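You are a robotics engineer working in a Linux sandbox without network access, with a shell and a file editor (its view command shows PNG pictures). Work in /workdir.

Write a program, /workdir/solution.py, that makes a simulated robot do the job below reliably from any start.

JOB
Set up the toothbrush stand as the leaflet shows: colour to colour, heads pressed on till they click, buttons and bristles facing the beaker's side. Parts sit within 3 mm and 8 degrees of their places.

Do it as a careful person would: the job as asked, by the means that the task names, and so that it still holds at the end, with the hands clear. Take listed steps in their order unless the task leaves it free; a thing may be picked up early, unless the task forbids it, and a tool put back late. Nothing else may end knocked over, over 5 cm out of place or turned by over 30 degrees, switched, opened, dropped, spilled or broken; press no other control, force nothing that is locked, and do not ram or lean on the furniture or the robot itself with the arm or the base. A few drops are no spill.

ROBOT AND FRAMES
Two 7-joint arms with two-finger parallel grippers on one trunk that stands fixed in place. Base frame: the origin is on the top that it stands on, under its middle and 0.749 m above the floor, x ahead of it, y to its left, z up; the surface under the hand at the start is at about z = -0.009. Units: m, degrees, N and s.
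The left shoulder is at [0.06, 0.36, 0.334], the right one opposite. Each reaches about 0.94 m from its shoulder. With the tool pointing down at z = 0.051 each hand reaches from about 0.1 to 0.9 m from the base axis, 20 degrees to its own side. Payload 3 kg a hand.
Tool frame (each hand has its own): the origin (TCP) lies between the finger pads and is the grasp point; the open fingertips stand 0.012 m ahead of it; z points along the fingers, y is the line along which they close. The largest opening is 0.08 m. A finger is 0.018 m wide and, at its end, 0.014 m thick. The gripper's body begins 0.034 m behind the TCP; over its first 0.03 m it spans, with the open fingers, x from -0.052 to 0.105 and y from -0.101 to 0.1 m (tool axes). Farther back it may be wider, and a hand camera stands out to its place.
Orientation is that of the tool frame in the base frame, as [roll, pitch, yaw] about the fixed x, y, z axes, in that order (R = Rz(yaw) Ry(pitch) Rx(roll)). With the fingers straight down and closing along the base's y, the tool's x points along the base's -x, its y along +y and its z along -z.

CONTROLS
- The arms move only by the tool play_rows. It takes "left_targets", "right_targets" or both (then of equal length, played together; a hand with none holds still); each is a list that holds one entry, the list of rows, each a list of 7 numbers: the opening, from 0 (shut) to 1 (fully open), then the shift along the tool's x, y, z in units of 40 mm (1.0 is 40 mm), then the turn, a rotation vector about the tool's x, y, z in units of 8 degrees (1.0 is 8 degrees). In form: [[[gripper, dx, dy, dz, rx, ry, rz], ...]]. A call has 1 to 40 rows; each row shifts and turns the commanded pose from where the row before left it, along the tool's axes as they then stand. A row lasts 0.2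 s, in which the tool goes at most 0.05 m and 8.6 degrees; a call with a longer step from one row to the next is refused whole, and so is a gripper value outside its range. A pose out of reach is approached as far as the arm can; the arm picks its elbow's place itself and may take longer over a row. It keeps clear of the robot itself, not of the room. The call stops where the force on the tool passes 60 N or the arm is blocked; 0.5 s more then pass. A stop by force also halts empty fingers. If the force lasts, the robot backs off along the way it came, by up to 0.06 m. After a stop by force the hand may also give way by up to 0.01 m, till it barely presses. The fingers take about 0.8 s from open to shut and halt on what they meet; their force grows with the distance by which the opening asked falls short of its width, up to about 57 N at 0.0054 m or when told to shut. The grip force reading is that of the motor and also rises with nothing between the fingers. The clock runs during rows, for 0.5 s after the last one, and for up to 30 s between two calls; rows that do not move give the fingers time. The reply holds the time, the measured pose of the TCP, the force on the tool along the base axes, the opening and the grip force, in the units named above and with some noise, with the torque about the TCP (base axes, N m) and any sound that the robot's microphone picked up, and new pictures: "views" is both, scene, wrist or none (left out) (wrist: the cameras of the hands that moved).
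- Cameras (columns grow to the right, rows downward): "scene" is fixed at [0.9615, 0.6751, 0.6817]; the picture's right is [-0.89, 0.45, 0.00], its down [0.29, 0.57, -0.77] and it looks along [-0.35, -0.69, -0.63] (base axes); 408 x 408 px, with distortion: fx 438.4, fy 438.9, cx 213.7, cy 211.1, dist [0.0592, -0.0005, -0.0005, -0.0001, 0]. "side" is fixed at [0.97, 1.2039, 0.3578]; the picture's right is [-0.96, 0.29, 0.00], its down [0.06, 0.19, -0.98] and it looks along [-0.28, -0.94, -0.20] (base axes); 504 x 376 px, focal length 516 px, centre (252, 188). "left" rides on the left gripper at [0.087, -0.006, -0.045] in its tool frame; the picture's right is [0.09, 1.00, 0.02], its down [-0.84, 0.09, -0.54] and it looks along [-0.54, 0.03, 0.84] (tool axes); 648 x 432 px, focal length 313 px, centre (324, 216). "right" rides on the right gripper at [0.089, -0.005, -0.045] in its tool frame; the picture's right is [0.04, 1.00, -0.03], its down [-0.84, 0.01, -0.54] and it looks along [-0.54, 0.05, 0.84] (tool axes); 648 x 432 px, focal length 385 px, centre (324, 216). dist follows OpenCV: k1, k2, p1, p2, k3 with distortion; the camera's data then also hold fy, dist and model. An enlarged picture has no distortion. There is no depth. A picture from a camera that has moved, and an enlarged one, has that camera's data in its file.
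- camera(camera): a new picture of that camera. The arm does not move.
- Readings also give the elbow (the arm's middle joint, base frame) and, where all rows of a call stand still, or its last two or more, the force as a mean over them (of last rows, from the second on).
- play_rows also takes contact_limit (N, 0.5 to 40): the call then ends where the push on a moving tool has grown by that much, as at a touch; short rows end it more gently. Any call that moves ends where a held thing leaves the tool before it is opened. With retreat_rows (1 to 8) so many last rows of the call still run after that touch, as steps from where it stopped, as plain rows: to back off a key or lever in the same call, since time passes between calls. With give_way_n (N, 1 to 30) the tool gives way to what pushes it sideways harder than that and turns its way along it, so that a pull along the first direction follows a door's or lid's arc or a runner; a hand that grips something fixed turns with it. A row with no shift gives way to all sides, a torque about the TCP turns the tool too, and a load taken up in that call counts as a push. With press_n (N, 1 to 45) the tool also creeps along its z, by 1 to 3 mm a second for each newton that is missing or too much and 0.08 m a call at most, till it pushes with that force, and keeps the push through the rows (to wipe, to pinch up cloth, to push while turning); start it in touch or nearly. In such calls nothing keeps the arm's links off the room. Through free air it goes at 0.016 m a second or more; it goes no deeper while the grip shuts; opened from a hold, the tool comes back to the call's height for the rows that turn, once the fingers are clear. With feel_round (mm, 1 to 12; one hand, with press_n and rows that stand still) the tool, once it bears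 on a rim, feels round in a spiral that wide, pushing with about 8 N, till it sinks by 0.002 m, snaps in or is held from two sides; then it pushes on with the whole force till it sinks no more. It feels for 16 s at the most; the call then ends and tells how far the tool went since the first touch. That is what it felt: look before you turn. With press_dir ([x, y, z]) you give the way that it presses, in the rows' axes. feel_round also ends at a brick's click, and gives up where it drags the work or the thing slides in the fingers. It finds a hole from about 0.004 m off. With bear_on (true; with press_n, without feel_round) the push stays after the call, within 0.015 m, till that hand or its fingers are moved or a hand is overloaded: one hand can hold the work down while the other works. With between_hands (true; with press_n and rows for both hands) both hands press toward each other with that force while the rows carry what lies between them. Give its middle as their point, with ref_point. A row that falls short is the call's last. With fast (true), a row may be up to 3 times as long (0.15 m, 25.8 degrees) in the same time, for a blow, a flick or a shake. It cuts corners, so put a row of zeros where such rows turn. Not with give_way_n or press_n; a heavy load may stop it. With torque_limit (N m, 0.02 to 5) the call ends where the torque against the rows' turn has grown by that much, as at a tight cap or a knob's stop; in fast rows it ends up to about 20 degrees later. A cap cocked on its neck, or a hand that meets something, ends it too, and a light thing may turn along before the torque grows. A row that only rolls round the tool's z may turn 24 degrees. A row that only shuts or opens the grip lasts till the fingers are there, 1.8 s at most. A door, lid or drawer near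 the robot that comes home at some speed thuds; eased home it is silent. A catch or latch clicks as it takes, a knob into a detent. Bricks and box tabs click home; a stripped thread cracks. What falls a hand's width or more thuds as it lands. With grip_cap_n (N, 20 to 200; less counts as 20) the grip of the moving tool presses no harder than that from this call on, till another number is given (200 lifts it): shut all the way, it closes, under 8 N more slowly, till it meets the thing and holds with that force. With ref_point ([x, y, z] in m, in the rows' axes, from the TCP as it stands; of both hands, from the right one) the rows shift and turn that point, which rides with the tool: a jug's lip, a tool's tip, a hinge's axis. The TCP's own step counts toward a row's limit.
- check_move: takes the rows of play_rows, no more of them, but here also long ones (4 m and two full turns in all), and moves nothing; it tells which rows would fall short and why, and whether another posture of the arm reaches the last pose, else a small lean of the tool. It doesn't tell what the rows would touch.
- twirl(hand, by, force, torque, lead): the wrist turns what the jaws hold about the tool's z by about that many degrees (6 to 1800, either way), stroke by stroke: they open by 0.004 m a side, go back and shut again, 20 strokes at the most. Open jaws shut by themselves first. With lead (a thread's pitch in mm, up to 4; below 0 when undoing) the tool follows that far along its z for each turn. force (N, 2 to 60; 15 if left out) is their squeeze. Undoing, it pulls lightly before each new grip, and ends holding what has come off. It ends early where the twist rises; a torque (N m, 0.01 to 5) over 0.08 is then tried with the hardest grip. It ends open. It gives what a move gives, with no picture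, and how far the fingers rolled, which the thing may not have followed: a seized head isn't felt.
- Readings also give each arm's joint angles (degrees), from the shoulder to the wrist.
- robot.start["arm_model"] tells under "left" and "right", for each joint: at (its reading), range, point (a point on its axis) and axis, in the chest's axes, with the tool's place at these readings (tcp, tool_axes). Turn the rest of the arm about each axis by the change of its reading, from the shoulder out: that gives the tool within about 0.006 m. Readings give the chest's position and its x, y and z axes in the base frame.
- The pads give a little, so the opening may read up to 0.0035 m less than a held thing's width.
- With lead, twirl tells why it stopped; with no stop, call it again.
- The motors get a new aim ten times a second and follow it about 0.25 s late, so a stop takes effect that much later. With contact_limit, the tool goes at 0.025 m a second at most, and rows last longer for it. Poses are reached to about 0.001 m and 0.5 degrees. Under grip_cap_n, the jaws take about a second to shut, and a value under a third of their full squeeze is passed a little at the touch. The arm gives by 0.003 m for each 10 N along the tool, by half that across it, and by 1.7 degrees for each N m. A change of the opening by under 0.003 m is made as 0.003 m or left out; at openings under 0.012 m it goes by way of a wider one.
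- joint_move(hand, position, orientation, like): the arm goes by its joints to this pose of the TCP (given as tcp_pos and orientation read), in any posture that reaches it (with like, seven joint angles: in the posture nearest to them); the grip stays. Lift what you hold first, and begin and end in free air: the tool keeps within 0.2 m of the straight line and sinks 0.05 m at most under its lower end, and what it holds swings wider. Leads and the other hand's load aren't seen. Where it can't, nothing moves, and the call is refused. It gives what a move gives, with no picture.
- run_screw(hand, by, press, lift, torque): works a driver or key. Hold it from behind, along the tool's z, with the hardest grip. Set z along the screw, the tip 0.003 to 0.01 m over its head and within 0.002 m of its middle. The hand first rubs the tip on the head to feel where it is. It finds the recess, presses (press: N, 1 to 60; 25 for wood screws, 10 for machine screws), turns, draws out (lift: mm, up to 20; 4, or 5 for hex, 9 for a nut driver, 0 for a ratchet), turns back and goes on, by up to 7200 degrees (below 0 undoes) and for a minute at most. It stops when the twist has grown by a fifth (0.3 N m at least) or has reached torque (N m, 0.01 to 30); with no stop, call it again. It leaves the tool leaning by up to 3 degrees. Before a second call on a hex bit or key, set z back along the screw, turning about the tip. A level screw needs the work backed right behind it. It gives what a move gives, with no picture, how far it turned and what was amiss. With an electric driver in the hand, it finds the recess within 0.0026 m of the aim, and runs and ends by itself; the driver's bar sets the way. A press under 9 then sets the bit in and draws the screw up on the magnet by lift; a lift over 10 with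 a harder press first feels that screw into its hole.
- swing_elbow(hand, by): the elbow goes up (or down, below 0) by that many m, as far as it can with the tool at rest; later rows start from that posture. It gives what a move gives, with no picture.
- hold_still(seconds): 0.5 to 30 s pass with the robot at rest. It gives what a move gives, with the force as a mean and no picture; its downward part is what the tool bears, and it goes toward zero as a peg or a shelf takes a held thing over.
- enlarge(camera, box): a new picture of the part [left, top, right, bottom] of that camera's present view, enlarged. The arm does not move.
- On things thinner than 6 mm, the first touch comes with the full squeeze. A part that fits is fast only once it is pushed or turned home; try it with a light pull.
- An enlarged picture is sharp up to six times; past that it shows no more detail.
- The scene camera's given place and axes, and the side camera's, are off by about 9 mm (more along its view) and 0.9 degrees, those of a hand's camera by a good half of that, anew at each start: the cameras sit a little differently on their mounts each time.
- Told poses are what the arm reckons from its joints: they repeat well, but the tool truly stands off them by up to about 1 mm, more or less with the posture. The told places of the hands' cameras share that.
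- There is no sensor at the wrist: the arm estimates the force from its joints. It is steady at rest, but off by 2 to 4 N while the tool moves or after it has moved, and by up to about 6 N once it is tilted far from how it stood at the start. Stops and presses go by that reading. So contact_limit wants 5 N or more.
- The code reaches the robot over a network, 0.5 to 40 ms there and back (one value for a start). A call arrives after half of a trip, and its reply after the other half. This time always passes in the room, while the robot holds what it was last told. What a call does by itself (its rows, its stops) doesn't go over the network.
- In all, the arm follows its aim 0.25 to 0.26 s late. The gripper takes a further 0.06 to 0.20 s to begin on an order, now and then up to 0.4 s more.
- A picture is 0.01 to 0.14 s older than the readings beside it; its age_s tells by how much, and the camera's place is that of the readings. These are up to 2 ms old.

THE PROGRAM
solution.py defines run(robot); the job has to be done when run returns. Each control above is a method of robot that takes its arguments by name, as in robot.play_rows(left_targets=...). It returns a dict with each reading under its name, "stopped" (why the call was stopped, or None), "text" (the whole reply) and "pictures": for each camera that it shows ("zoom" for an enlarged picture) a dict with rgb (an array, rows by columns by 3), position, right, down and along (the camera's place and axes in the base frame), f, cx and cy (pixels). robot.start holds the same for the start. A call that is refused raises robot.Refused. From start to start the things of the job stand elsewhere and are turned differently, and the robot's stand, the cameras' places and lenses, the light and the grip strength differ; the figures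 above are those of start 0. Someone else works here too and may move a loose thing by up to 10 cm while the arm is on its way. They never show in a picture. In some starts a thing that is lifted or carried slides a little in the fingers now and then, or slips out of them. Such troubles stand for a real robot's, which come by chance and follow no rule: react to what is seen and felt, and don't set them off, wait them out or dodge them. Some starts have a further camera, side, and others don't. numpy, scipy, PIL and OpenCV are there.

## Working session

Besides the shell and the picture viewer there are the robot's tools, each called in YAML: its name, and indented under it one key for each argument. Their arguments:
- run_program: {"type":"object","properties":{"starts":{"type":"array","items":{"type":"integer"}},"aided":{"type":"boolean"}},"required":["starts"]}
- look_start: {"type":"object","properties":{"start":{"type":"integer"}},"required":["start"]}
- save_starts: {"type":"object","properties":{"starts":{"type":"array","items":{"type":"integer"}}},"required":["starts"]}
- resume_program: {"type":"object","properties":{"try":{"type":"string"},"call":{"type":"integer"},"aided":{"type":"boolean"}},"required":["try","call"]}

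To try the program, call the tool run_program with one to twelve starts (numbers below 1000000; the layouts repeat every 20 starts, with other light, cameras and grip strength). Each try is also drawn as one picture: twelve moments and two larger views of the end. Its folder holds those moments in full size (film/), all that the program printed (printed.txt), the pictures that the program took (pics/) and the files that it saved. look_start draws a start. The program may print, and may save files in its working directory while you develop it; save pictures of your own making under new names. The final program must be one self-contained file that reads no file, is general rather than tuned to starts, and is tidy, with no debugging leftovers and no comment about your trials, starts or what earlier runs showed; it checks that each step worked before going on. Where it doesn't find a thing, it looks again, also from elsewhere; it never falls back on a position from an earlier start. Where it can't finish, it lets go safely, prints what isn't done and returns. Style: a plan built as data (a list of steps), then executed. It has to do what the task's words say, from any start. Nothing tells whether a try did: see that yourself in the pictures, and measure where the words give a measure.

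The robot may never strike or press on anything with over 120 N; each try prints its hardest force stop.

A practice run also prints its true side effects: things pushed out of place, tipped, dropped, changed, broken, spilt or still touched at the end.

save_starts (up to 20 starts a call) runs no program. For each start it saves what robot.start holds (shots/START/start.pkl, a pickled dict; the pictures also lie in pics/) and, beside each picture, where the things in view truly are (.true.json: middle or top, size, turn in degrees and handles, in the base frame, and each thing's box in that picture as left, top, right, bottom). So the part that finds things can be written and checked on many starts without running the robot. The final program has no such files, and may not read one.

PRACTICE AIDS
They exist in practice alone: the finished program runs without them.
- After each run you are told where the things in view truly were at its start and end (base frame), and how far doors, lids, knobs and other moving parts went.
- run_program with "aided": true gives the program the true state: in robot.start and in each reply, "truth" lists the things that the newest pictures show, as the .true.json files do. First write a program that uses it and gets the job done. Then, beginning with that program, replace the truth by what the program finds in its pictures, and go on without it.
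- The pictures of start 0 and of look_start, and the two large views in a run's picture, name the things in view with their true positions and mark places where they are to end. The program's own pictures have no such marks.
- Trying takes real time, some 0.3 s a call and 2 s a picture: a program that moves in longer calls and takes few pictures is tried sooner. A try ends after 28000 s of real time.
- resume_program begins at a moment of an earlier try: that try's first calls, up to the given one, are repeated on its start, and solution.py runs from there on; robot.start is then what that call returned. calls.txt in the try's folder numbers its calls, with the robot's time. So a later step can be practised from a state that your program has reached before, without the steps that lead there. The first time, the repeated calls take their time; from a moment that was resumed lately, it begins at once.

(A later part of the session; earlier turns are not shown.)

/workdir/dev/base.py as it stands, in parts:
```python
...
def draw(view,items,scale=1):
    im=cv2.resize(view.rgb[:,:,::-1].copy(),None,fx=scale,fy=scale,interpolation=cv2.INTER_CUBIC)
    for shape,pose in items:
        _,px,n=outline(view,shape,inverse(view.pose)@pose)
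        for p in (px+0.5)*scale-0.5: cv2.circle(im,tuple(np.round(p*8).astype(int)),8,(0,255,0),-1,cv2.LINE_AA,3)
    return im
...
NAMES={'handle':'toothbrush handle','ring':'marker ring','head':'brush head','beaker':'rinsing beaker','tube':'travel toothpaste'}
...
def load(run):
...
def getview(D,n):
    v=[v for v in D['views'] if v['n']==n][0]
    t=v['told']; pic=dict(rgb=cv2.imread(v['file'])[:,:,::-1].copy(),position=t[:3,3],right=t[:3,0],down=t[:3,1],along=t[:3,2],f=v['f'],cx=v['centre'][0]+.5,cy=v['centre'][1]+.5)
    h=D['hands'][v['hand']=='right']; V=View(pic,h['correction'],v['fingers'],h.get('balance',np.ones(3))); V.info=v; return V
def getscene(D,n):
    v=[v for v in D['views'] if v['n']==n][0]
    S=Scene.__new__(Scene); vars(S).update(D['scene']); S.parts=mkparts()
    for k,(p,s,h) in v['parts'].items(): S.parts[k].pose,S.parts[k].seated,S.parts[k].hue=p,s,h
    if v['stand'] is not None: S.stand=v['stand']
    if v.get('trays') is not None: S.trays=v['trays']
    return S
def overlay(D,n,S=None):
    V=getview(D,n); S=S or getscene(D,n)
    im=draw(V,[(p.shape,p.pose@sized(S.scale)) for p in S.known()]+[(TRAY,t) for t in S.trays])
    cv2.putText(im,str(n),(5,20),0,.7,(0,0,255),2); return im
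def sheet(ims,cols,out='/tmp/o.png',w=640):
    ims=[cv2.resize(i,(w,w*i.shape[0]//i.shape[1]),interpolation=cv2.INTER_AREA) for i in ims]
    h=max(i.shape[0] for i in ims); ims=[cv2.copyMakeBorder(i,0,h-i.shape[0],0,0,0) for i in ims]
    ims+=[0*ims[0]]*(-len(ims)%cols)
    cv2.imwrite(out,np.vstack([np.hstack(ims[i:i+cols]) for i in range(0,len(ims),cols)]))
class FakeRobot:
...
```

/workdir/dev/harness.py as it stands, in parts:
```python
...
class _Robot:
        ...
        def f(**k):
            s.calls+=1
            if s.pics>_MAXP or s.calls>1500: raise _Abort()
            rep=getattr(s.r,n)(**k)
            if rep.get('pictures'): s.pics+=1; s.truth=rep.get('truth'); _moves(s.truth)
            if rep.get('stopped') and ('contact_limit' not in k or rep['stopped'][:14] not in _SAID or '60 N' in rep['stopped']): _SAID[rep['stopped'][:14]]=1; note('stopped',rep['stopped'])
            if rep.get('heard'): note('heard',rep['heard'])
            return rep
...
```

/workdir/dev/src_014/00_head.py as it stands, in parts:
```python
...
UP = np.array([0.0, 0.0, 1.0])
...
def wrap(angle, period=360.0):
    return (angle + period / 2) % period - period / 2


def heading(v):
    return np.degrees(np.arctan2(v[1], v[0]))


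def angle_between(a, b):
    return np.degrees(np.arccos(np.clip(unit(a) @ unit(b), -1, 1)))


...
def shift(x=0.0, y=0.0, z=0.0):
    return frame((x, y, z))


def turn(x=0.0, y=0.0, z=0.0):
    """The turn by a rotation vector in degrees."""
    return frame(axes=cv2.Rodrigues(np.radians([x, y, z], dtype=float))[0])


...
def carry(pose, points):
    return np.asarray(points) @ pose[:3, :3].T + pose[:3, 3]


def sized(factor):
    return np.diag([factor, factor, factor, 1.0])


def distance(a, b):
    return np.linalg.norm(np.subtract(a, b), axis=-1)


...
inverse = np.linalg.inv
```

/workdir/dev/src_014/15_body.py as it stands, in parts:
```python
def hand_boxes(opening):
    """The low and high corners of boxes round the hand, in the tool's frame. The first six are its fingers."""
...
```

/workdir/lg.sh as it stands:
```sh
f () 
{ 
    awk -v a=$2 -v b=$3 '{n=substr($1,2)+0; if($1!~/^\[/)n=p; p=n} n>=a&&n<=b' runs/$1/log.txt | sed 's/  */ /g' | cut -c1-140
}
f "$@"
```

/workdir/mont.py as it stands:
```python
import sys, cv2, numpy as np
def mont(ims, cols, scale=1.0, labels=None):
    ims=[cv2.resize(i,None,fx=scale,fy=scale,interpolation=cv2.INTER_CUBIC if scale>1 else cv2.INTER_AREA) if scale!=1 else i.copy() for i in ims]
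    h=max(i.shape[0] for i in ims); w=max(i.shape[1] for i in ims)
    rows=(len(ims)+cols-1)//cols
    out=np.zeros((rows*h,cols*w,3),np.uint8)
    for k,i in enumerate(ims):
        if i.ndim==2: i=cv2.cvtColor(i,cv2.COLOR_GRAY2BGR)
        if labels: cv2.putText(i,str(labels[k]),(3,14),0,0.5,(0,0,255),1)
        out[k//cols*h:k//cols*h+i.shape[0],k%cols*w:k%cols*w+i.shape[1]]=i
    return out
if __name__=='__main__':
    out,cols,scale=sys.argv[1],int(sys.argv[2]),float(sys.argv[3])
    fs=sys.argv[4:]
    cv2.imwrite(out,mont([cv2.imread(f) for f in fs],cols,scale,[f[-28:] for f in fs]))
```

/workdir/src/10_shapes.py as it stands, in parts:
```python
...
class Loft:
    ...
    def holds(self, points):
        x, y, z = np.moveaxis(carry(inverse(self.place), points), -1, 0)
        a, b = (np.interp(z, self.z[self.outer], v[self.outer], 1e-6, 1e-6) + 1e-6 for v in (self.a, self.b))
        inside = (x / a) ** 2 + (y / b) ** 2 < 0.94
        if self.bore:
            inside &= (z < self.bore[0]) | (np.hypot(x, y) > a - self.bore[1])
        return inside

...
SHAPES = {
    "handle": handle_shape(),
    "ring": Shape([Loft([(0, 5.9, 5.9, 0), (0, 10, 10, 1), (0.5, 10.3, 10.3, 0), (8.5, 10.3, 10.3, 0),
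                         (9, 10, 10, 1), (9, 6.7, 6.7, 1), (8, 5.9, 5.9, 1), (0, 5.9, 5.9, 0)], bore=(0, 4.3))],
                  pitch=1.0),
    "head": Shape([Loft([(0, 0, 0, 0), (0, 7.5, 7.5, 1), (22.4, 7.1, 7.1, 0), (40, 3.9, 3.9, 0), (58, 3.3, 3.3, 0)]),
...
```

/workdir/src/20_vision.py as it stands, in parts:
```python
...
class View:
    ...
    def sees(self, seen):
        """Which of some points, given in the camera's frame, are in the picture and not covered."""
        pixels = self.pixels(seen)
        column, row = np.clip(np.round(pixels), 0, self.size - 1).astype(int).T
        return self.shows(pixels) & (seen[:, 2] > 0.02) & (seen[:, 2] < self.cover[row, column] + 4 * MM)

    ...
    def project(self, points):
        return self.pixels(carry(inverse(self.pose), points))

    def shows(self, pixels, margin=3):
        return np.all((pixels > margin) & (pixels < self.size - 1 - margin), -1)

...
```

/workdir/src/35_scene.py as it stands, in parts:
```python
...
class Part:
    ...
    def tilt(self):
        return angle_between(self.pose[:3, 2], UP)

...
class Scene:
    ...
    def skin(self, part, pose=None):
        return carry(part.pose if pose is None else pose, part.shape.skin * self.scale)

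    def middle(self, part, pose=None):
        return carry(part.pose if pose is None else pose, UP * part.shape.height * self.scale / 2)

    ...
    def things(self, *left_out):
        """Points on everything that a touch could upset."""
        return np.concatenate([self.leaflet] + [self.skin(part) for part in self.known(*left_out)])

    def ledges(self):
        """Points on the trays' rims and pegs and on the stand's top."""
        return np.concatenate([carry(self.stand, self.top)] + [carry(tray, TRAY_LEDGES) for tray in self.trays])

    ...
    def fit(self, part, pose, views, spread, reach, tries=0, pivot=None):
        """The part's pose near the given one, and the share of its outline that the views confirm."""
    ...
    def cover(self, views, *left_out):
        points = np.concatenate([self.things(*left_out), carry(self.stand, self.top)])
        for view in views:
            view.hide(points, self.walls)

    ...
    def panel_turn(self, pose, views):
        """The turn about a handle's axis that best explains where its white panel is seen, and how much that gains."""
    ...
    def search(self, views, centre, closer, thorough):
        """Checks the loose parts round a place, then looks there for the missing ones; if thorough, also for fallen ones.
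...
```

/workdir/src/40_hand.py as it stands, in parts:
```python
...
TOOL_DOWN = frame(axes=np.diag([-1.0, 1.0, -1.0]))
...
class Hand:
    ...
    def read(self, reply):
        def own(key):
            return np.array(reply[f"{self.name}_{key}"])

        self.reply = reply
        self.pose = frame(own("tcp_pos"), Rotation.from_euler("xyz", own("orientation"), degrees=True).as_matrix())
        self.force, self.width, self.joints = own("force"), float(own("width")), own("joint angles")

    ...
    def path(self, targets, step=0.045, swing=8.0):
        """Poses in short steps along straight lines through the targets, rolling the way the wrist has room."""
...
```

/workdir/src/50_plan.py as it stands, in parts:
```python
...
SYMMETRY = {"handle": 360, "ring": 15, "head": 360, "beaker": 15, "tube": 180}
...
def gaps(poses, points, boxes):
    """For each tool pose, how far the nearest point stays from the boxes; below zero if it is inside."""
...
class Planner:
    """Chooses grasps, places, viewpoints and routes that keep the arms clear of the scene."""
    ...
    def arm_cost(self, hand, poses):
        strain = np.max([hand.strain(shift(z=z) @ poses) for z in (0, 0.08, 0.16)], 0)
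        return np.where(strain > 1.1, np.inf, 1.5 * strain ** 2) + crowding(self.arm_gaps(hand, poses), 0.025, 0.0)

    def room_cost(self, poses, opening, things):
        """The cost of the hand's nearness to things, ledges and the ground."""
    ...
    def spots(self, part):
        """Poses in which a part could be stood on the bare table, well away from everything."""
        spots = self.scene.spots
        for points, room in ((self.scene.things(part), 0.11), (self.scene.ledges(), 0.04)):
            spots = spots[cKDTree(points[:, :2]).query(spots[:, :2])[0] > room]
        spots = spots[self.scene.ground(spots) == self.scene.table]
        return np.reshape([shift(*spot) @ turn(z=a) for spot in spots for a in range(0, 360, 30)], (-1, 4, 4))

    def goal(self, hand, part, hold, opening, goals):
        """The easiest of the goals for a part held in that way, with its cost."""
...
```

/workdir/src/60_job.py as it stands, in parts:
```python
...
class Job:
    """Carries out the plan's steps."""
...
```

View /tmp/o.png

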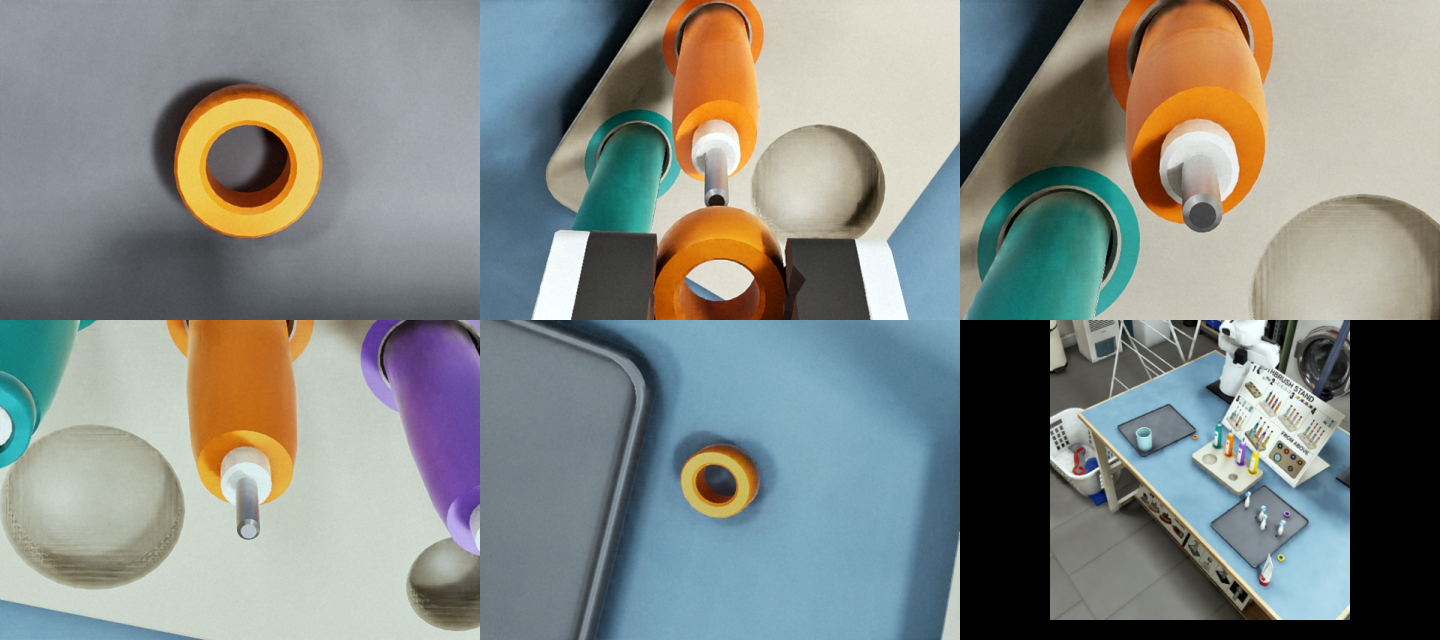

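```bash
cd /workdir && cat /sys/fs/cgroup/memory.events /sys/fs/cgroup/memory.peak /sys/fs/cgroup/memory.max 2>&1 | tr '\n' ' '; dmesg 2>/dev/null | tail -4 | cut -c1-220; bash lg.sh 015_start113 206 214; bash lg.sh 015_start115 252 263; python3 - <<'E'
exec(open('dev/base.py').read())
ims=[]
for r,ns,c in (('015_start113',(51,),1),('015_start115',(62,63),2)):
    D=load(r)
    for n in ns:
        ims.append(overlay(D,n))
    T=getview(D,n).info['truth']; print([t for t in T if t['name']=='marker ring'][c],[t for t in T if 'head tray' in t['name']])
    S=getscene(D,n); print(S.table,S.scale,[ (t[:3,3]*1e3,np.linalg.norm(t[:3,:3],axis=0)*1e3) for t in S.trays])
    p=np.array([t for t in T if t['name']=='marker ring'][c]['centre'])
    Z=[v['n'] for v in D['views'][D['n0']:n-3] if v['f']>1200 and getview(D,v['n']).shows(getview(D,v['n']).project(p),80)]
    ims+=[getview(D,z).rgb[:,:,::-1] for z in Z[:1]]
sheet(ims,3,w=520)
E
```

```text
cat: /sys/fs/cgroup/memory.events: No such file or directory cat: /sys/fs/cgroup/memory.peak: No such file or directory cat: /sys/fs/cgroup/memory.max: No such file or directory [206 p50] look ring (teal) 0.97 1.09 [-0.2 -0.1 0.8] [-0. -0.1 0.1]
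[206 p50] sits ring (teal) [ 0.5 -0.3 2. ] 0.0 0.1
[206 p50] STEP fit ring orange 0 301.6 245.8
[206 p50] sits ring (orange) [ 220. 384.3 -124.9] 0.0 0.0
[210 p51] look ring (orange) 1.00 1.22 [-1.5 -0.3 1.5] [ 0.7 -0.3 0. ]
[211 p51] pick ring (orange) left 2.3 [567.9 413.4 13.8] lean 0 turn 114 open 27.8
[214 p51] gripped 19.2 of 20.8 0.0 
[255 p62] look ring (purple) 0.96 1.22 [-0.7 0.3 -0.7] [-2. -1.4 -0. ]
[259 p63] look ring (purple) 0.91 1.22 [-0.1 0.2 0.4] [-1.5 1.1 0. ]
[260 p63] pick ring (purple) left 7.3 [668.3 218.1 21.2] lean 35 turn -81 open 28.3
[263 p63] gripped 19.8 of 21.3 0.0 
{'name': 'marker ring', 'centre': [0.566, 0.418, 0.005], 'size': [0.021, 0.021, 0.009], 'yaw': 10.0, 'tilt': 0, 'foot_top_z': [0.001, 0.01]} [{'name': 'brush head tray', 'centre': [0.458, 0.298, 0.003], 'size': [0.223, 0.259, 0.015], 'yaw': 100.0, 'tilt': 0, 'foot_top_z': [-0.004, 0.011]}]
-0.0038768584089031617 0.0010163281927403726 [(array([459.48, 296.48,   5.62]), array([1.02, 1.1 , 1.  ])), (array([ 531.76, -226.7 ,    5.62]), array([0.96, 0.99, 1.  ]))]
{'name': 'marker ring', 'centre': [0.669, 0.218, 0.009], 'size': [0.022, 0.022, 0.009], 'yaw': 113.0, 'tilt': 0, 'foot_top_z': [0.004, 0.014]} [{'name': 'brush head tray', 'centre': [0.525, 0.219, 0.007], 'size': [0.213, 0.272, 0.015], 'yaw': 69.0, 'tilt': 0, 'foot_top_z': [-0.001, 0.014]}]
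-0.00022251706284400277 0.0010469712899806368 [(array([524.11, 220.45,   9.28]), array([1.06, 1.05, 1.  ])), (array([ 486.67, -332.6 ,    9.28]), array([1.01, 1.  , 1.  ]))]
```

View /tmp/o.png

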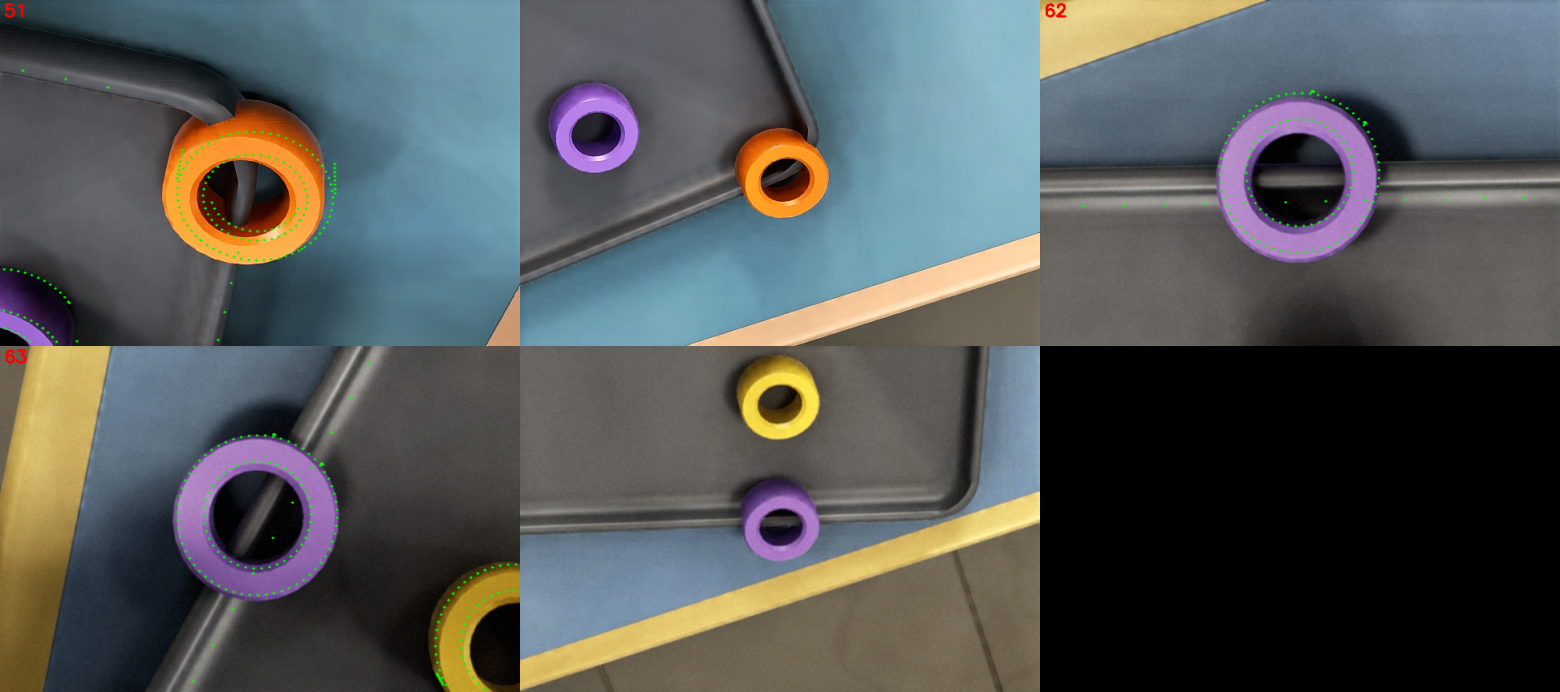

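```bash
cd /workdir && grep -n "inspect handle\|sits handle (orange\|SETBACK\|TRUTH in\|pick handle (or\|heard th" runs/015_start111/log.txt | sed 's/  */ /g' | cut -c1-130 | head -24;  python3 - <<'E'
exec(open('dev/base.py').read())
import re
E=[]
for r in sorted(glob.glob('runs/01[45]*')):
    if not os.path.exists(r+'/data.pkl'): continue
    D=pickle.load(open(r+'/data.pkl','rb')); v=[v for v in D['views'] if v['stand'] is not None][18]
    for t in v['truth']:
        if 'tray' in t['name']:
            F=shift(*t['centre'])@turn(z=t['yaw']-90); tr=min(v.get('trays') or D['scene']['trays'],key=lambda x:distance(x[:3,3],t['centre']))
            p=np.abs(carry(inverse(F)@tr,[(125,0,0),(-125,0,0),(0,100,0),(0,-100,0)]))
            E.append(np.r_[t['size'][1]/2-p[:2,0],t['size'][0]/2-p[2:,1],t['foot_top_z'][0]-D['scene']['table'],t['size'][2]]*1e3)
E=np.array(E); print(np.percentile(E,(0,10,50,90,100),0))
D=load('015_start112'); n=D['n0']
l=[x for x in open('runs/015_start112/log.txt') if 'look tube' in x]; print(l[:2])
k=int(re.search(r'p(\d+)',l[0]).group(1))
w=[v['n'] for v in D['views'] if v['n']>=n and v['f']<500]
def crop(v,p,s=110): return cv2.getRectSubPix(v.rgb[:,:,::-1].copy(),(3*s,2*s),v.project(np.array(p)))
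print([ (t['name'][-6:],t['centre'],t['yaw'],t['tilt']) for t in getview(D,n).info['truth'] if 'paste' in t['name'] or 'head tray' in t['name']])
D1=load('015_start111')
sheet([crop(getview(D,w[i]),[.49,.32,0]) for i in (4,5,7)]+[overlay(D,k),cv2.imread(sorted(glob.glob('runs/015_start111/film/*'))[-1])[60:332]],3,w=480)
E
```

```text
5:[46 p13] SETBACK the stand is not seen clearly
65:[150 p47] sits handle (orange) [-119.4 -196.6 -4.9] -21.8 0.0
68:[156 p48] pick handle (orange) right 0.7 [ 562.9 -279.3 121.1] lean 0 turn 90 open 28.9
70:[163 p49] TRUTH in hand [-0.5 0.8 -0.2] yaw 176 tilt 0
76:[168 p50] sits handle (orange) [-0.3 -0.7 0.8] -2.1 0.1
101:[208 p56] STEP inspect handle None 0 106.2 283.9
105:[214 p58] inspect handle (teal) 0.89 1.01 2 True
108:[214 p58] sits handle (orange) [ 3.6 -0.5 3. ] 128.0 0.2
109:[214 p58] inspect handle (orange) 0.87 1.39 2 False
110:[214 p58] sits handle (orange) [ 3.6 -0.5 3. ] 128.0 0.2
113:[214 p58] inspect handle (purple) 0.89 1.06 2 True
117:[214 p58] inspect handle (yellow) 0.89 1.14 2 True
119:[214 p58] SETBACK a part is out of place
122:[214 p58] sits handle (orange) [ 3.6 -0.5 3. ] 128.0 0.2
125:[219 p59] pick handle (orange) right 1.4 [511. -55.5 127.6] lean 0 turn 180 open 32.0
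127:[226 p60] TRUTH in hand [-0.9 -0.3 2.3] yaw 65 tilt 0
132:[231 p61] TRUTH in hand [ 7.4 -1.5 1.2] yaw 63 tilt 9
138:[236 p62] TRUTH in hand [ 7. -0.7 0.7] yaw 62 tilt 9
143:[241 p63] TRUTH in hand [ 7.6 -1. 1.3] yaw 60 tilt 8
148:[246 p64] TRUTH in hand [ 7.4 -0. 0.5] yaw 58 tilt 8
153:[251 p65] TRUTH in hand [ 7.4 -1.1 0.7] yaw 58 tilt 8
158:[256 p66] TRUTH in hand [ 7.7 -0.7 0.2] yaw 56 tilt 9
161:[256 p66] SETBACK the handle (orange) does not go into its place
162:[261 p67] TRUTH in hand [ 6.8 0.1 -0.1] yaw 54 tilt 7
[[ 0.46  1.47 -0.68 -0.09 -0.78 11.  ]
 [ 0.51  1.47  1.03  0.56 -0.71 11.  ]
 [ 0.77  1.86  2.1   1.19 -0.22 12.  ]
 [ 1.21  2.81  3.72  2.99  0.14 16.1 ]
 [ 1.41  6.29  8.22  6.07  0.36 17.  ]]
['[648 p171] look tube 0.99 1.17 [ 0.8 -1.5 -4.1] [-0.3  0.4  1.7]\n', '[726 p204] look tube 0.98 1.12 [ 0.8 -1.5 -3.8] [-0.2  0.3  1.2]\n']
[('hpaste', [0.527, 0.318, 0.013], 10.0, 97)]
```

View /tmp/o.png

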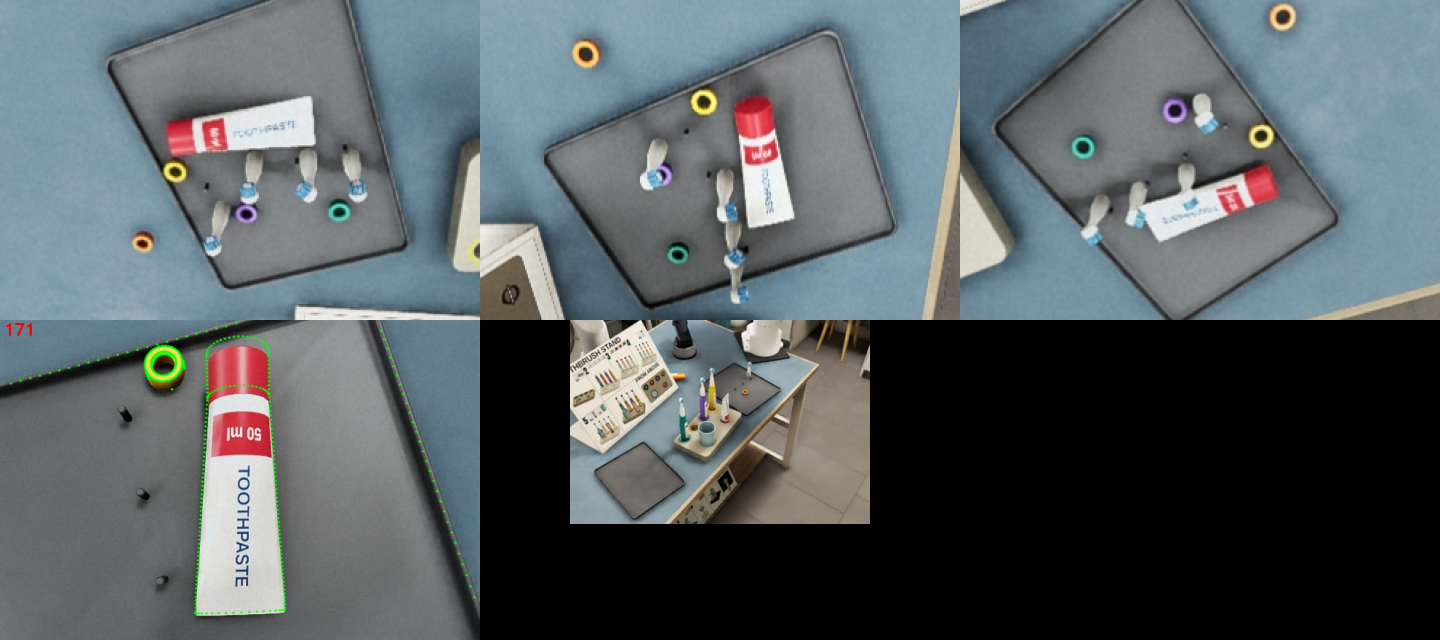

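```bash
cd /workdir && cat >> dev/base.py <<'E'
def getjob(D,n):
    j=Job(FakeRobot(0)); S=getscene(D,n); j.parts=S.parts; j.scene=S
    for h,d in zip(j.hands,D['hands']):
        h.mount,h.shoulder,h.correction=d['mount'],d['shoulder'],d['correction']; h.aim=h.pose=shift(.45,.47*h.side,.43)@TOOL_DOWN
    j.planner=Planner(S,j.hands,lambda *a:True); return j
E
python3 - <<'E'
exec(open('dev/base.py').read())
D=load('015_start112')
for n in (171,):
    j=getjob(D,n); S=j.scene; P=j.planner; p=S.parts['tube',None]
    v=getview(D,n); S.cover([v],p); p.pose=S.fit(p,p.pose,[v],[.002,.002,.001,4,4,6],.002,8)[0]
    print(p.tilt(),S.skin(p)[:,2].min()-S.table,len(P.spots(p)))
    H=P.holds(p); th=S.things(p)
    for c,h,o in H[::2]:
        q=(p.pose@h)[None]; b=hand_boxes(o)
        print('%.1f'%c,(h[:3,3]*1e3).round(),'lean %.0f'%angle_between(-h[:3,2],UP),'open %.0f'%(o*1e3),'things %.1f ledges %.1f'%(gaps(q,th,b)[0]*1e3,gaps(q,S.ledges(),b)[0]*1e3),P.room_cost(q,o,th),P.arm_cost(j.hands[0],q),'%.1f'%P.goal(j.hands[0],p,h,o,P.spots(p))[0])
E
python3 dev/t9.py -v 015_start111 | grep -v ring | head -14 | cut -c1-150; python3 dev/t10.py 015_start111 015_start113
```

```text
97.29055856934832 0.0024340209486719278 2076
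0.8 [ 5.  1. 53.] lean 45 open 43 things 31.0 ledges -8.6 [inf] [inf] 0.8
0.4 [ 5.  1. 53.] lean 55 open 42 things 26.2 ledges -12.1 [inf] [inf] 0.8
0.4 [ 5.  1. 53.] lean 55 open 42 things 26.2 ledges -0.4 [inf] [0.] inf
0.0 [ 5.  1. 53.] lean 65 open 42 things 26.0 ledges -11.4 [inf] [inf] 0.8
0.0 [ 5.  1. 53.] lean 65 open 42 things 26.0 ledges -0.2 [inf] [0.] inf
0.3 [ 5.  1. 53.] lean 72 open 42 things 29.3 ledges -4.4 [inf] [inf] 0.8
0.3 [ 5.  1. 53.] lean 72 open 42 things 29.3 ledges -0.2 [inf] [0.] inf
0.6 [ 4.  0. 53.] lean 80 open 42 things 33.5 ledges -0.2 [inf] [inf] 1.1
0.6 [ 4.  0. 53.] lean 80 open 42 things 33.5 ledges -0.2 [inf] [0.] inf
1.0 [ 3.  0. 53.] lean 90 open 42 things 37.1 ledges -0.2 [inf] [inf] inf
1.0 [ 3.  0. 53.] lean 90 open 42 things 37.1 ledges -0.2 [inf] [0.] inf
0.8 [10.  1. 91.] lean 45 open 49 things 26.6 ledges -2.2 [inf] [inf] 0.8
0.8 [10.  1. 91.] lean 45 open 49 things 26.6 ledges -2.2 [inf] [0.] 0.7
0.4 [10.  1. 91.] lean 55 open 48 things 35.9 ledges -2.1 [inf] [inf] 0.8
0.4 [10.  1. 91.] lean 55 open 48 things 35.9 ledges -2.1 [inf] [0.] 0.7
0.0 [10.  1. 91.] lean 65 open 47 things 40.0 ledges -1.9 [inf] [inf] 0.8
0.0 [10.  1. 91.] lean 65 open 47 things 40.0 ledges -1.9 [inf] [0.] 1.7
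0.3 [10.  1. 91.] lean 72 open 47 things 40.0 ledges -2.1 [inf] [inf] 0.8
0.3 [10.  1. 91.] lean 72 open 47 things 40.0 ledges -2.1 [inf] [0.] inf
0.6 [ 9.  1. 91.] lean 80 open 47 things 40.0 ledges -2.4 [inf] [inf] 0.8
0.6 [ 9.  1. 91.] lean 80 open 47 things 40.0 ledges -2.4 [inf] [0.] inf
1.0 [ 8.  1. 91.] lean 90 open 47 things 40.0 ledges -2.9 [inf] [inf] 0.6
1.0 [ 8.  1. 91.] lean 90 open 47 things 40.0 ledges -2.9 [inf] [0.] inf
015_start111 7s area 0.81 219 2 ['handle (orange) [-0.78  1.71 -0.38] yaw -166 tilt 0/0'] ['follow stand 0.97 [0.9  1.66 0.  ] [ 0.    0.   -0.09]', '
tray 0.88 [307.06 176.     2.39]
tray 0.84 [ 661.91 -270.45    2.39]
tray 0.80 [ 663.59 -268.33    2.39]
follow stand 0.97 [0.9  1.66 0.  ] [ 0.    0.   -0.09]
   panel 175.0 0.50
  handle (teal) 1.16 0.90 [ 621.9  -243.9    -3.12] 1.0
   panel 145.0 0.41
  handle (orange) 1.20 0.87 [ 561.63 -278.51   -2.48] 1.0
   panel 5.0 0.01
  handle (purple) 1.15 0.90 [ 629.17 -363.18   -2.38] 1.0
   panel -75.0 0.62
  handle (yellow) 1.11 0.91 [ 669.32 -291.69   -2.44] 1.0
  tube 0.28 0.11 [482.44 -16.4   -4.55] 1.0
015_start111 5/5(0.55) -5/-5(0.48) 5/5(0.72) 0/0(0.70) | 178:0(0.00) 172:90(0.01) -79:0(0.00) -89:0(0.00) 102:0(0.00) 101:0(0.00) -64:0(0.00) -61:0(0.00) 117:0(0.00) -122:0(0.00)
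015_start113 -5/-5(1.09) -5/-5(0.64) 5/5(0.90) 0/0(0.95) | -178:0(0.00) -178:90(0.00) 16:0(0.00) 18:0(0.00) 80:0(0.00) 78:0(0.00) -142:0(0.00) -136:0(0.00) 81:0(0.00) 78:0(0.00)
```

```bash
cd /workdir && python3 - <<'E'
exec(open('dev/base.py').read())
D=load('015_start111'); n=D['n0']; S=getscene(D,44); p=S.parts['handle','orange']
V=[getview(D,k) for k in range(n,n+4)]; S.cover(V,p)
print(heading(p.pose[:3,0]),[ (round(v.sees(carry(inverse(v.pose),S.skin(p))).mean(),2),round(heading(carry(inverse(p.pose),v.pose[:3,3]))),S.panel_turn(p.pose,[v])) for v in V],S.panel_turn(p.pose,V))
ims=[]
for v in V:
    im=draw(v,[(p.shape,p.pose@sized(S.scale))],3); ims.append(cv2.getRectSubPix(cv2.resize(v.rgb[:,:,::-1].copy(),None,fx=3,fy=3,interpolation=cv2.INTER_CUBIC),(480,320),v.project(S.middle(p))*3))
sheet(ims+[overlay(D,k) for k in (49,57,58,61)],4,w=400)
E
```

```text
-172.15655487455993 [(np.float64(1.0), 175, (np.float64(70.0), np.float64(0.00042961756859644703))), (np.float64(1.0), 112, (np.float64(15.0), np.float64(0.0005493720276754053))), (np.float64(1.0), -89, (np.float64(-5.0), np.float64(0.002069960759285427))), (np.float64(1.0), 51, (np.float64(0.0), np.float64(0.0)))] (np.float64(-5.0), np.float64(0.002069960759285427))
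```

View /tmp/o.png

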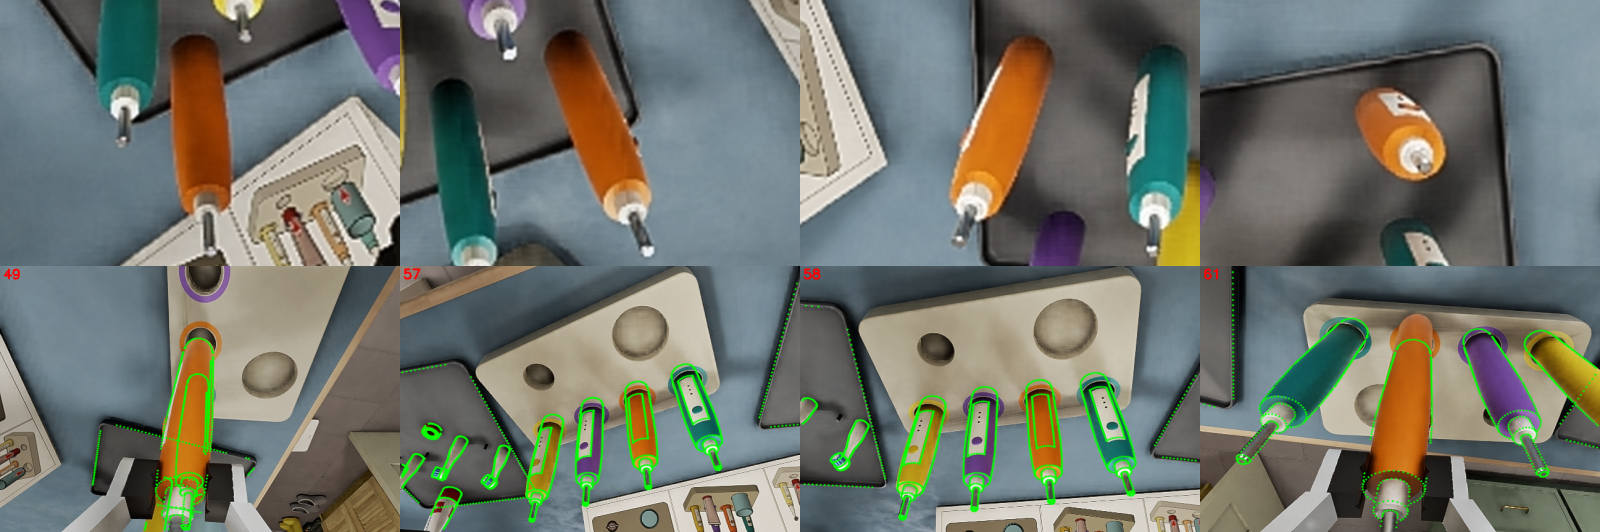

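```bash
cd /workdir && cat > dev/t11.py <<'E'
# errors of the pose in hand before/after the in-hand look
exec(open('dev/base.py').read())
R={}
for r in sorted(sum([glob.glob(f'runs/{a}*') for a in sys.argv[1:]],[])):
    if not os.path.exists(r+'/data.pkl'): continue
    D=pickle.load(open(r+'/data.pkl','rb')); V=D['views']; sc=D['scene']['scale']
    for a,b,c in zip(V,V[1:],V[2:]):
        if b['load'] and not a['load'] and b['truth']:
            k=b['load'][0]; p=b['pose']@b['held']; m=carry(p,UP*SHAPES[k].height*sc/2)
            ts=[t for t in b['truth'] if t['name']==NAMES[k]]
            if not ts: continue
            t=min(ts,key=lambda t:distance(t['centre'],m)); i=ts.index(t)
            ta=[t for t in a['truth'] if t['name']==NAMES[k]]
            l=[x for x in open(r+'/log.txt') if 'p%d] in hand'%b['n'] in x][0]
            ch=[float(x) for x in l.split('] [')[1].split(']')[0].split()]
            q=b['pose']@turn(*ch)@b['held']
            e0=wrap(heading(p[:3,1])-t['yaw'],SYMMETRY[k]); e1=wrap(heading(q[:3,1])-t['yaw'],SYMMETRY[k])
            R.setdefault(k,[]).append((round(heading(inverse(b['held'])[:3,0])),round(e0),round(e1),r[-3:],b['n']))
for k in('handle','head'):
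    print(k,' '.join('%d:%d>%d'%x[:3]+('(%s p%d)'%x[3:] if abs(x[2])>3 else '') for x in sorted(R[k])))
E
python3 dev/t11.py 014 015; grep "head (yellow)\|in hand\|pressed" runs/015_start116/log.txt | tail -14 | sed 's/  */ /g' | cut -c1-120
```

```text
handle -180:-65>-64(111 p60) -180:-3>-2 -180:-3>-1 -180:-2>-1 -180:-2>-1 -180:-1>-1 -180:-1>0 -180:0>0 -180:0>0 -180:0>0 -165:-5>-6(107 p34) -165:1>1 -165:3>2 -150:10>6(113 p41) -120:-1>-3 -105:1>1 -90:-1>1 -90:0>0 -90:0>0 -90:0>1 -90:0>1 -90:0>1 -90:1>2 -75:-27>-17(100 p78) -60:-3>1 -60:1>1 -60:1>1 -60:1>1 -60:2>2 -45:1>1 -15:2>0 0:0>-1 0:0>0 0:0>0 0:0>0 0:0>0 0:0>1 0:0>1 0:1>0 0:1>0 0:1>0 0:1>0 0:1>0 0:1>1 0:3>0 0:3>0 0:5>0 0:6>0 15:0>0 60:-2>-1 75:-1>0 90:-176>172(111 p49) 90:-2>-2 90:-2>-2 90:-2>-1 90:0>1 105:-1>-1 120:-1>4(110 p56) 150:-1>2 180:-2>-3 180:-2>-2 180:-1>-1 180:-1>-1 180:-1>-1 180:-1>-1 180:-1>-1 180:-1>0 180:-1>0 180:-1>0 180:-1>1 180:0>0 180:0>1 180:1>1 180:1>1 180:2>1 180:3>2
head -180:0>0 -180:0>0 -180:0>0 -180:0>0 -165:0>0 -165:0>0 -135:-1>-1 -135:0>0 -75:0>0 -75:0>1 -45:0>0 -30:-1>-2 0:0>1 15:-1>-1 15:-1>0 15:0>-1 15:0>-1 15:0>0 15:0>0 15:0>0 15:0>0 15:0>0 15:0>0 15:0>0 15:0>0 15:0>0 15:0>0 15:0>0 15:0>1 15:0>4(112 p148) 15:1>5(101 p68) 15:8>9(116 p71) 30:0>0 30:0>2 45:-1>1 45:0>0 45:0>0 45:0>0 45:0>0 45:0>0 45:0>1 60:0>-2 90:0>-1 90:0>0 90:2>2 105:0>0 105:1>0 105:1>1 120:0>0 135:-1>-1 135:0>0 135:0>0 150:-1>0 165:-1>-2 165:0>0 165:0>1 180:0>0 180:0>0 180:1>1
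[324 p68] head (yellow) 0.94 0.88 [550.4 260.8 -2.3] 1.0
[329 p70] look head (yellow) 0.94 0.28 [-0.2 0.6 0. ] [-0.1 -0.2 0.3]
[330 p70] pick head (yellow) left 0.5 [550.3 261.4 49.1] lean 0 turn 15 open 25.3
[337 p71] TRUTH in hand [0.8 0.5 2.2] yaw -8 tilt 1
[337 p71] in hand 0.74 [-0.7 -0.2 2. ] [-1.2 1.1 -0.9] w 6.5
[341 p71] pressed 20 snap [ 0.9 -0.2 -1.6]
[362 p73] in hand 0.83 [ 0.2 0.1 -0.5] [-0.2 0.3 0. ] w 58.0
[367 p74] in hand 0.83 [ 0.2 -0.3 -0.4] [ 0. -0.2 -0. ] w 58.0
[387 p77] in hand 0.89 [-0.5 -0.2 0.1] [0.1 0.5 1.1] w 43.7
[398 p80] sits head (yellow) [ 0.6 0.1 -1.2] -8.6 0.2
[398 p80] inspect head (yellow) 0.84 0.50 2 False
[398 p80] sits head (yellow) [ 0.6 0.1 -1.2] -8.6 0.2
[406 p82] JUDGE [2. 8.] ['head (yellow) [-1.9 -0.3 -0. ] y8 t0']
[406 p82] END cpu 64 ['head (yellow)']
```

```bash
cd /workdir && python3 - <<'E'
exec(open('dev/base.py').read())
ims=[]
for r,n in (('015_start116',71),('015_start112',148),('014_start101',68)):
    D=load(r)
    for k in (n-1,n):
        v=getview(D,k); print(r,k,[(t['centre'],t['yaw']) for t in v.info['truth'] if t['name']=='brush head' and distance(t['centre'],v.info['pose'][:3,3])<(.085 if k<n else .03)],v.info['width'])
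    ims+=[getview(D,n).rgb[:,:,::-1]]
    S=getscene(D,n); p=S.parts[v.info['load']]; S.cover([v],p)
    F=[S.fit(p,p.pose@turn(z=a),[v],[0.0015, 0.0005, 0.002, 1.5, 3, 3],.003,0,v.info['pose']@shift(z=.005)) for a in (-12,-8,-4,0,4,8,12)]
    print(['%.1f:%.2f'%(heading((inverse(p.pose)@q)[:3,0]),s) for q,s in F])
    q=max(F,key=lambda f:f[1])[0]
    ims+=[draw(v,[(p.shape,q@sized(S.scale))])]
sheet(ims[::2]+ims[1::2],3,w=520)
E
```

```text
015_start116 70 [([0.552, 0.262, 0.034], 113.0)] 0.0257
015_start116 71 [([0.418, 0.092, 0.212], 80.0)] 0.0065
['-10.3:0.77', '-8.0:0.77', '-4.1:0.72', '-0.6:0.71', '3.5:0.71', '8.6:0.68', '13.0:0.74']
015_start112 147 [([0.502, 0.261, 0.037], 144.0)] 0.0238
015_start112 148 [([0.443, -0.028, 0.203], 97.0)] 0.007
['-10.9:0.60', '-6.9:0.56', '-0.9:0.60', '3.2:0.62', '3.8:0.77', '6.6:0.63', '10.6:0.72']
014_start101 67 [([0.511, 0.269, 0.034], 109.0)] 0.0248
014_start101 68 [([0.481, -0.037, 0.209], 87.0)] 0.0065
['-11.2:0.58', '-7.8:0.57', '-2.9:0.59', '3.2:0.63', '6.5:0.65', '7.4:0.66', '10.5:0.64']
```

View /tmp/o.png

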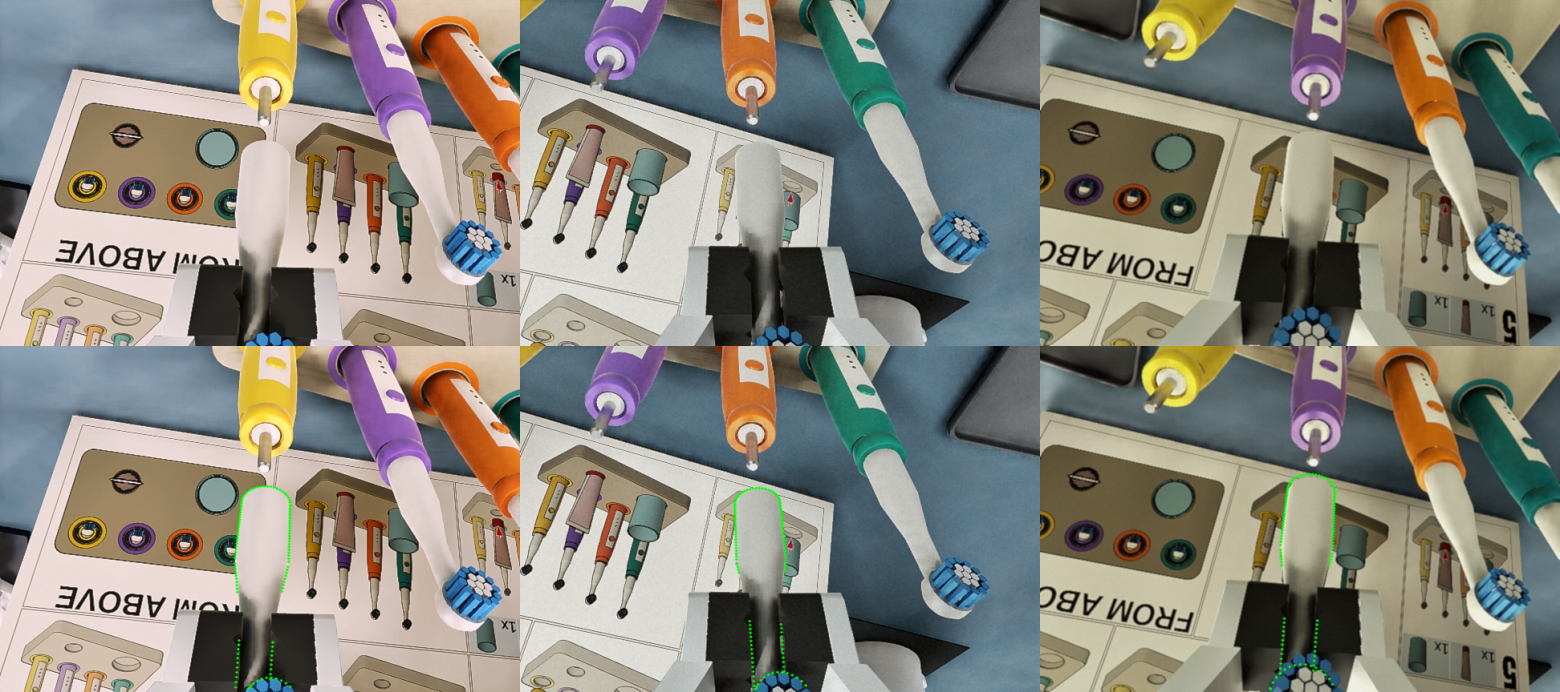

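```bash
cd /workdir && for d in runs/01[45]*; do echo -n "${d#*start}: "; grep -B2 "pressed" $d/log.txt | grep "lowered\|pressed" | sed 's/\[[0-9]* p[0-9]*\]//;s/[][]/ /g' | awk '/lowered/{printf "z%s F%s ",$4,$7} /pressed/{printf "P%s | ",$2}'; echo; done; grep -n "lowered\|pick head" runs/015_start116/log.txt | sed -n 9,12p | cut -c1-100; grep -h "TRUTH moved" runs/015_start11[0167]/log.txt | sed 's/  */ /g' | head; grep -A22 "SETBACK the head" runs/015_start117/log.txt | grep -v "tray\|follow" | sed 's/  */ /g' | cut -c1-100 | head -24
```

```text
100: 
101: z12.9 F-0.8 P33 | z10.1 F-1.9 P33 | z11.4 F-1. P33 | z12.5 F-1.6 P20 | 
102: z4.7 F-1.3 P20 | z4.9 F-0.6 P20 | z3.3 F0.2 P20 | z3.5 F-0.9 P20 | 
103: 
104: z5.3 F-1.6 P20 | z5.8 F-1.1 P20 | z5.3 F-2.3 P20 | z12.4 F-1.1 P33 | 
105: z5.6 F0.1 P20 | z5.6 F-0.4 P20 | z10.8 F-1. P20 | 
106: z11.2 F-0.7 P20 | z5.2 F0.4 P20 | z12.4 F1.1 P33 | z11.9 F1. P33 | 
109: z3.3 F-1.2 P20 | z3.3 F-1.2 P20 | z3.8 F0.1 P20 | z4.3 F-0.8 P20 | 
107: z13.2 F-1.2 P33 | z13. F-2.2 P33 | z12.5 F-2.1 P33 | z13.1 F-2.7 P33 | 
108: z12.7 F2.6 P33 | z5. F1.4 P20 | z10.3 F-0.9 P33 | z9.4 F-0.1 P33 | 
110: z10.6 F-1.1 P33 | z11.9 F-0.1 P33 | z11.7 F0.6 P33 | z11.6 F-0.7 P33 | 
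111: z6.1 F0.5 P33 | z11.2 F-1.1 P33 | z10. F-3.4 P33 | 
112: z5.4 F-0.2 P20 | z10.2 F0. P20 | z4.7 F-0.5 P20 | 
113: 
114: z12. F-0.1 P33 | z12.2 F-1.3 P33 | z10.8 F-0.9 P33 | z12.2 F-0.6 P33 | 
115: 
116: z4.8 F-2. P20 | z4.2 F-1.4 P20 | z5.6 F-1.5 P20 | z4.2 F-1. P20 | 
117: z5.8 F-0.5 P20 | z5.4 F-2.5 P20 | z5.3 F-0.9 P20 | z4.7 F0.2 P20 | 
118: z10.8 F-1.6 P20 | z4.6 F-0.3 P20 | z11.1 F-1.2 P20 | z9.9 F-1.3 P20 | 
119: 
156:[230 p55]   lowered [ 1.6 -0.6  7.8] [-0.7 -0.2 -0.2]
159:[234 p56]   lowered [-0.1 -0.7  7.2] [-0.8 -0.4  0. ]
160:[235 p56]   lowered [ 0.1 -0.3 -1.7] [-1.3 -0.2 -0.1]
165:[248 p58] pick head (teal) left 0.8 [564.5 220.7  49.1] lean 0 turn 45 open 31.8
[31 p8] TRUTH moved toothbrush stand [0.453, -0.028, 0.006] 121.0 -> [0.381, -0.051, 0.006] 121.0 0
[28 p8] TRUTH moved toothbrush stand [0.458, -0.059, 0.007] 136.0 -> [0.518, -0.004, 0.007] 135.0 0
[301 p73] TRUTH moved toothbrush handle [0.168, -0.005, 0.07] -125.0 -> [0.174, -0.108, 0.006] 171.0 89
[301 p73] TRUTH moved leaflet [0.315, -0.288, 0.125] 132.0 -> [0.317, -0.29, 0.125] 133.0 0
[310 p63] SETBACK the head (yellow) is not where it was
 TRUTH off by 290: brush head [0.528, 0.34, 0.027] 114.0 0
[311 p63] STEP fit head yellow 1 479.1 242.5
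[323 p67] head (yellow) 0.86 0.80 [526.5 339.4 -4.8] 1.0
[324 p68] closer 0.06 [526.5 338.9 -4.6] 1.0
[324 p68] head (yellow) 0.65 0.16 [533.2 343.3 -4.9] 1.0
[324 p68] head (yellow) 0.53 0.05 [635.9 390. -10.1] 1.0
[324 p68] head (yellow) 0.50 0.06 [649. 400.5 -8. ] 1.0
[324 p68] head (yellow) 0.47 0.05 [633.8 378.7 -9.1] 1.0
[324 p68] head (yellow) 0.64 0.44 [659.6 364.3 4.1] -0.15
[325 p69] closer -0.01 [661.1 362.8 4. ] -0.15
[325 p69] head (yellow) 0.64 0.25 [725.3 490.5 7.9] -0.14
[325 p69] head (yellow) 0.63 0.33 [637.4 363.1 31. ] -0.26
[325 p69] head (yellow) 0.63 0.20 [624. 448.7 -1.9] -0.03
[325 p69] head (yellow) 0.62 0.36 [678.5 481.4 1. ] -0.09
[326 p70] closer -0.00 [679. 481.5 1.2] -0.08
[338 p74] head (yellow) 0.84 0.85 [526.4 339.2 -4.6] 1.0
[339 p75] closer 0.59 [526.5 339.2 -4.2] 1.0
[339 p75] head (yellow) 0.61 0.18 [534.9 341.6 -4.9] 1.0
--
[367 p85] SETBACK the head (yellow) is not found
[367 p85] STEP fit head yellow 6 559.6 581.7
[381 p89] head (yellow) 0.83 0.83 [526.6 339.4 -4.6] 1.0
[382 p90] closer 0.87 [526.5 339.3 -5.1] 1.0
```

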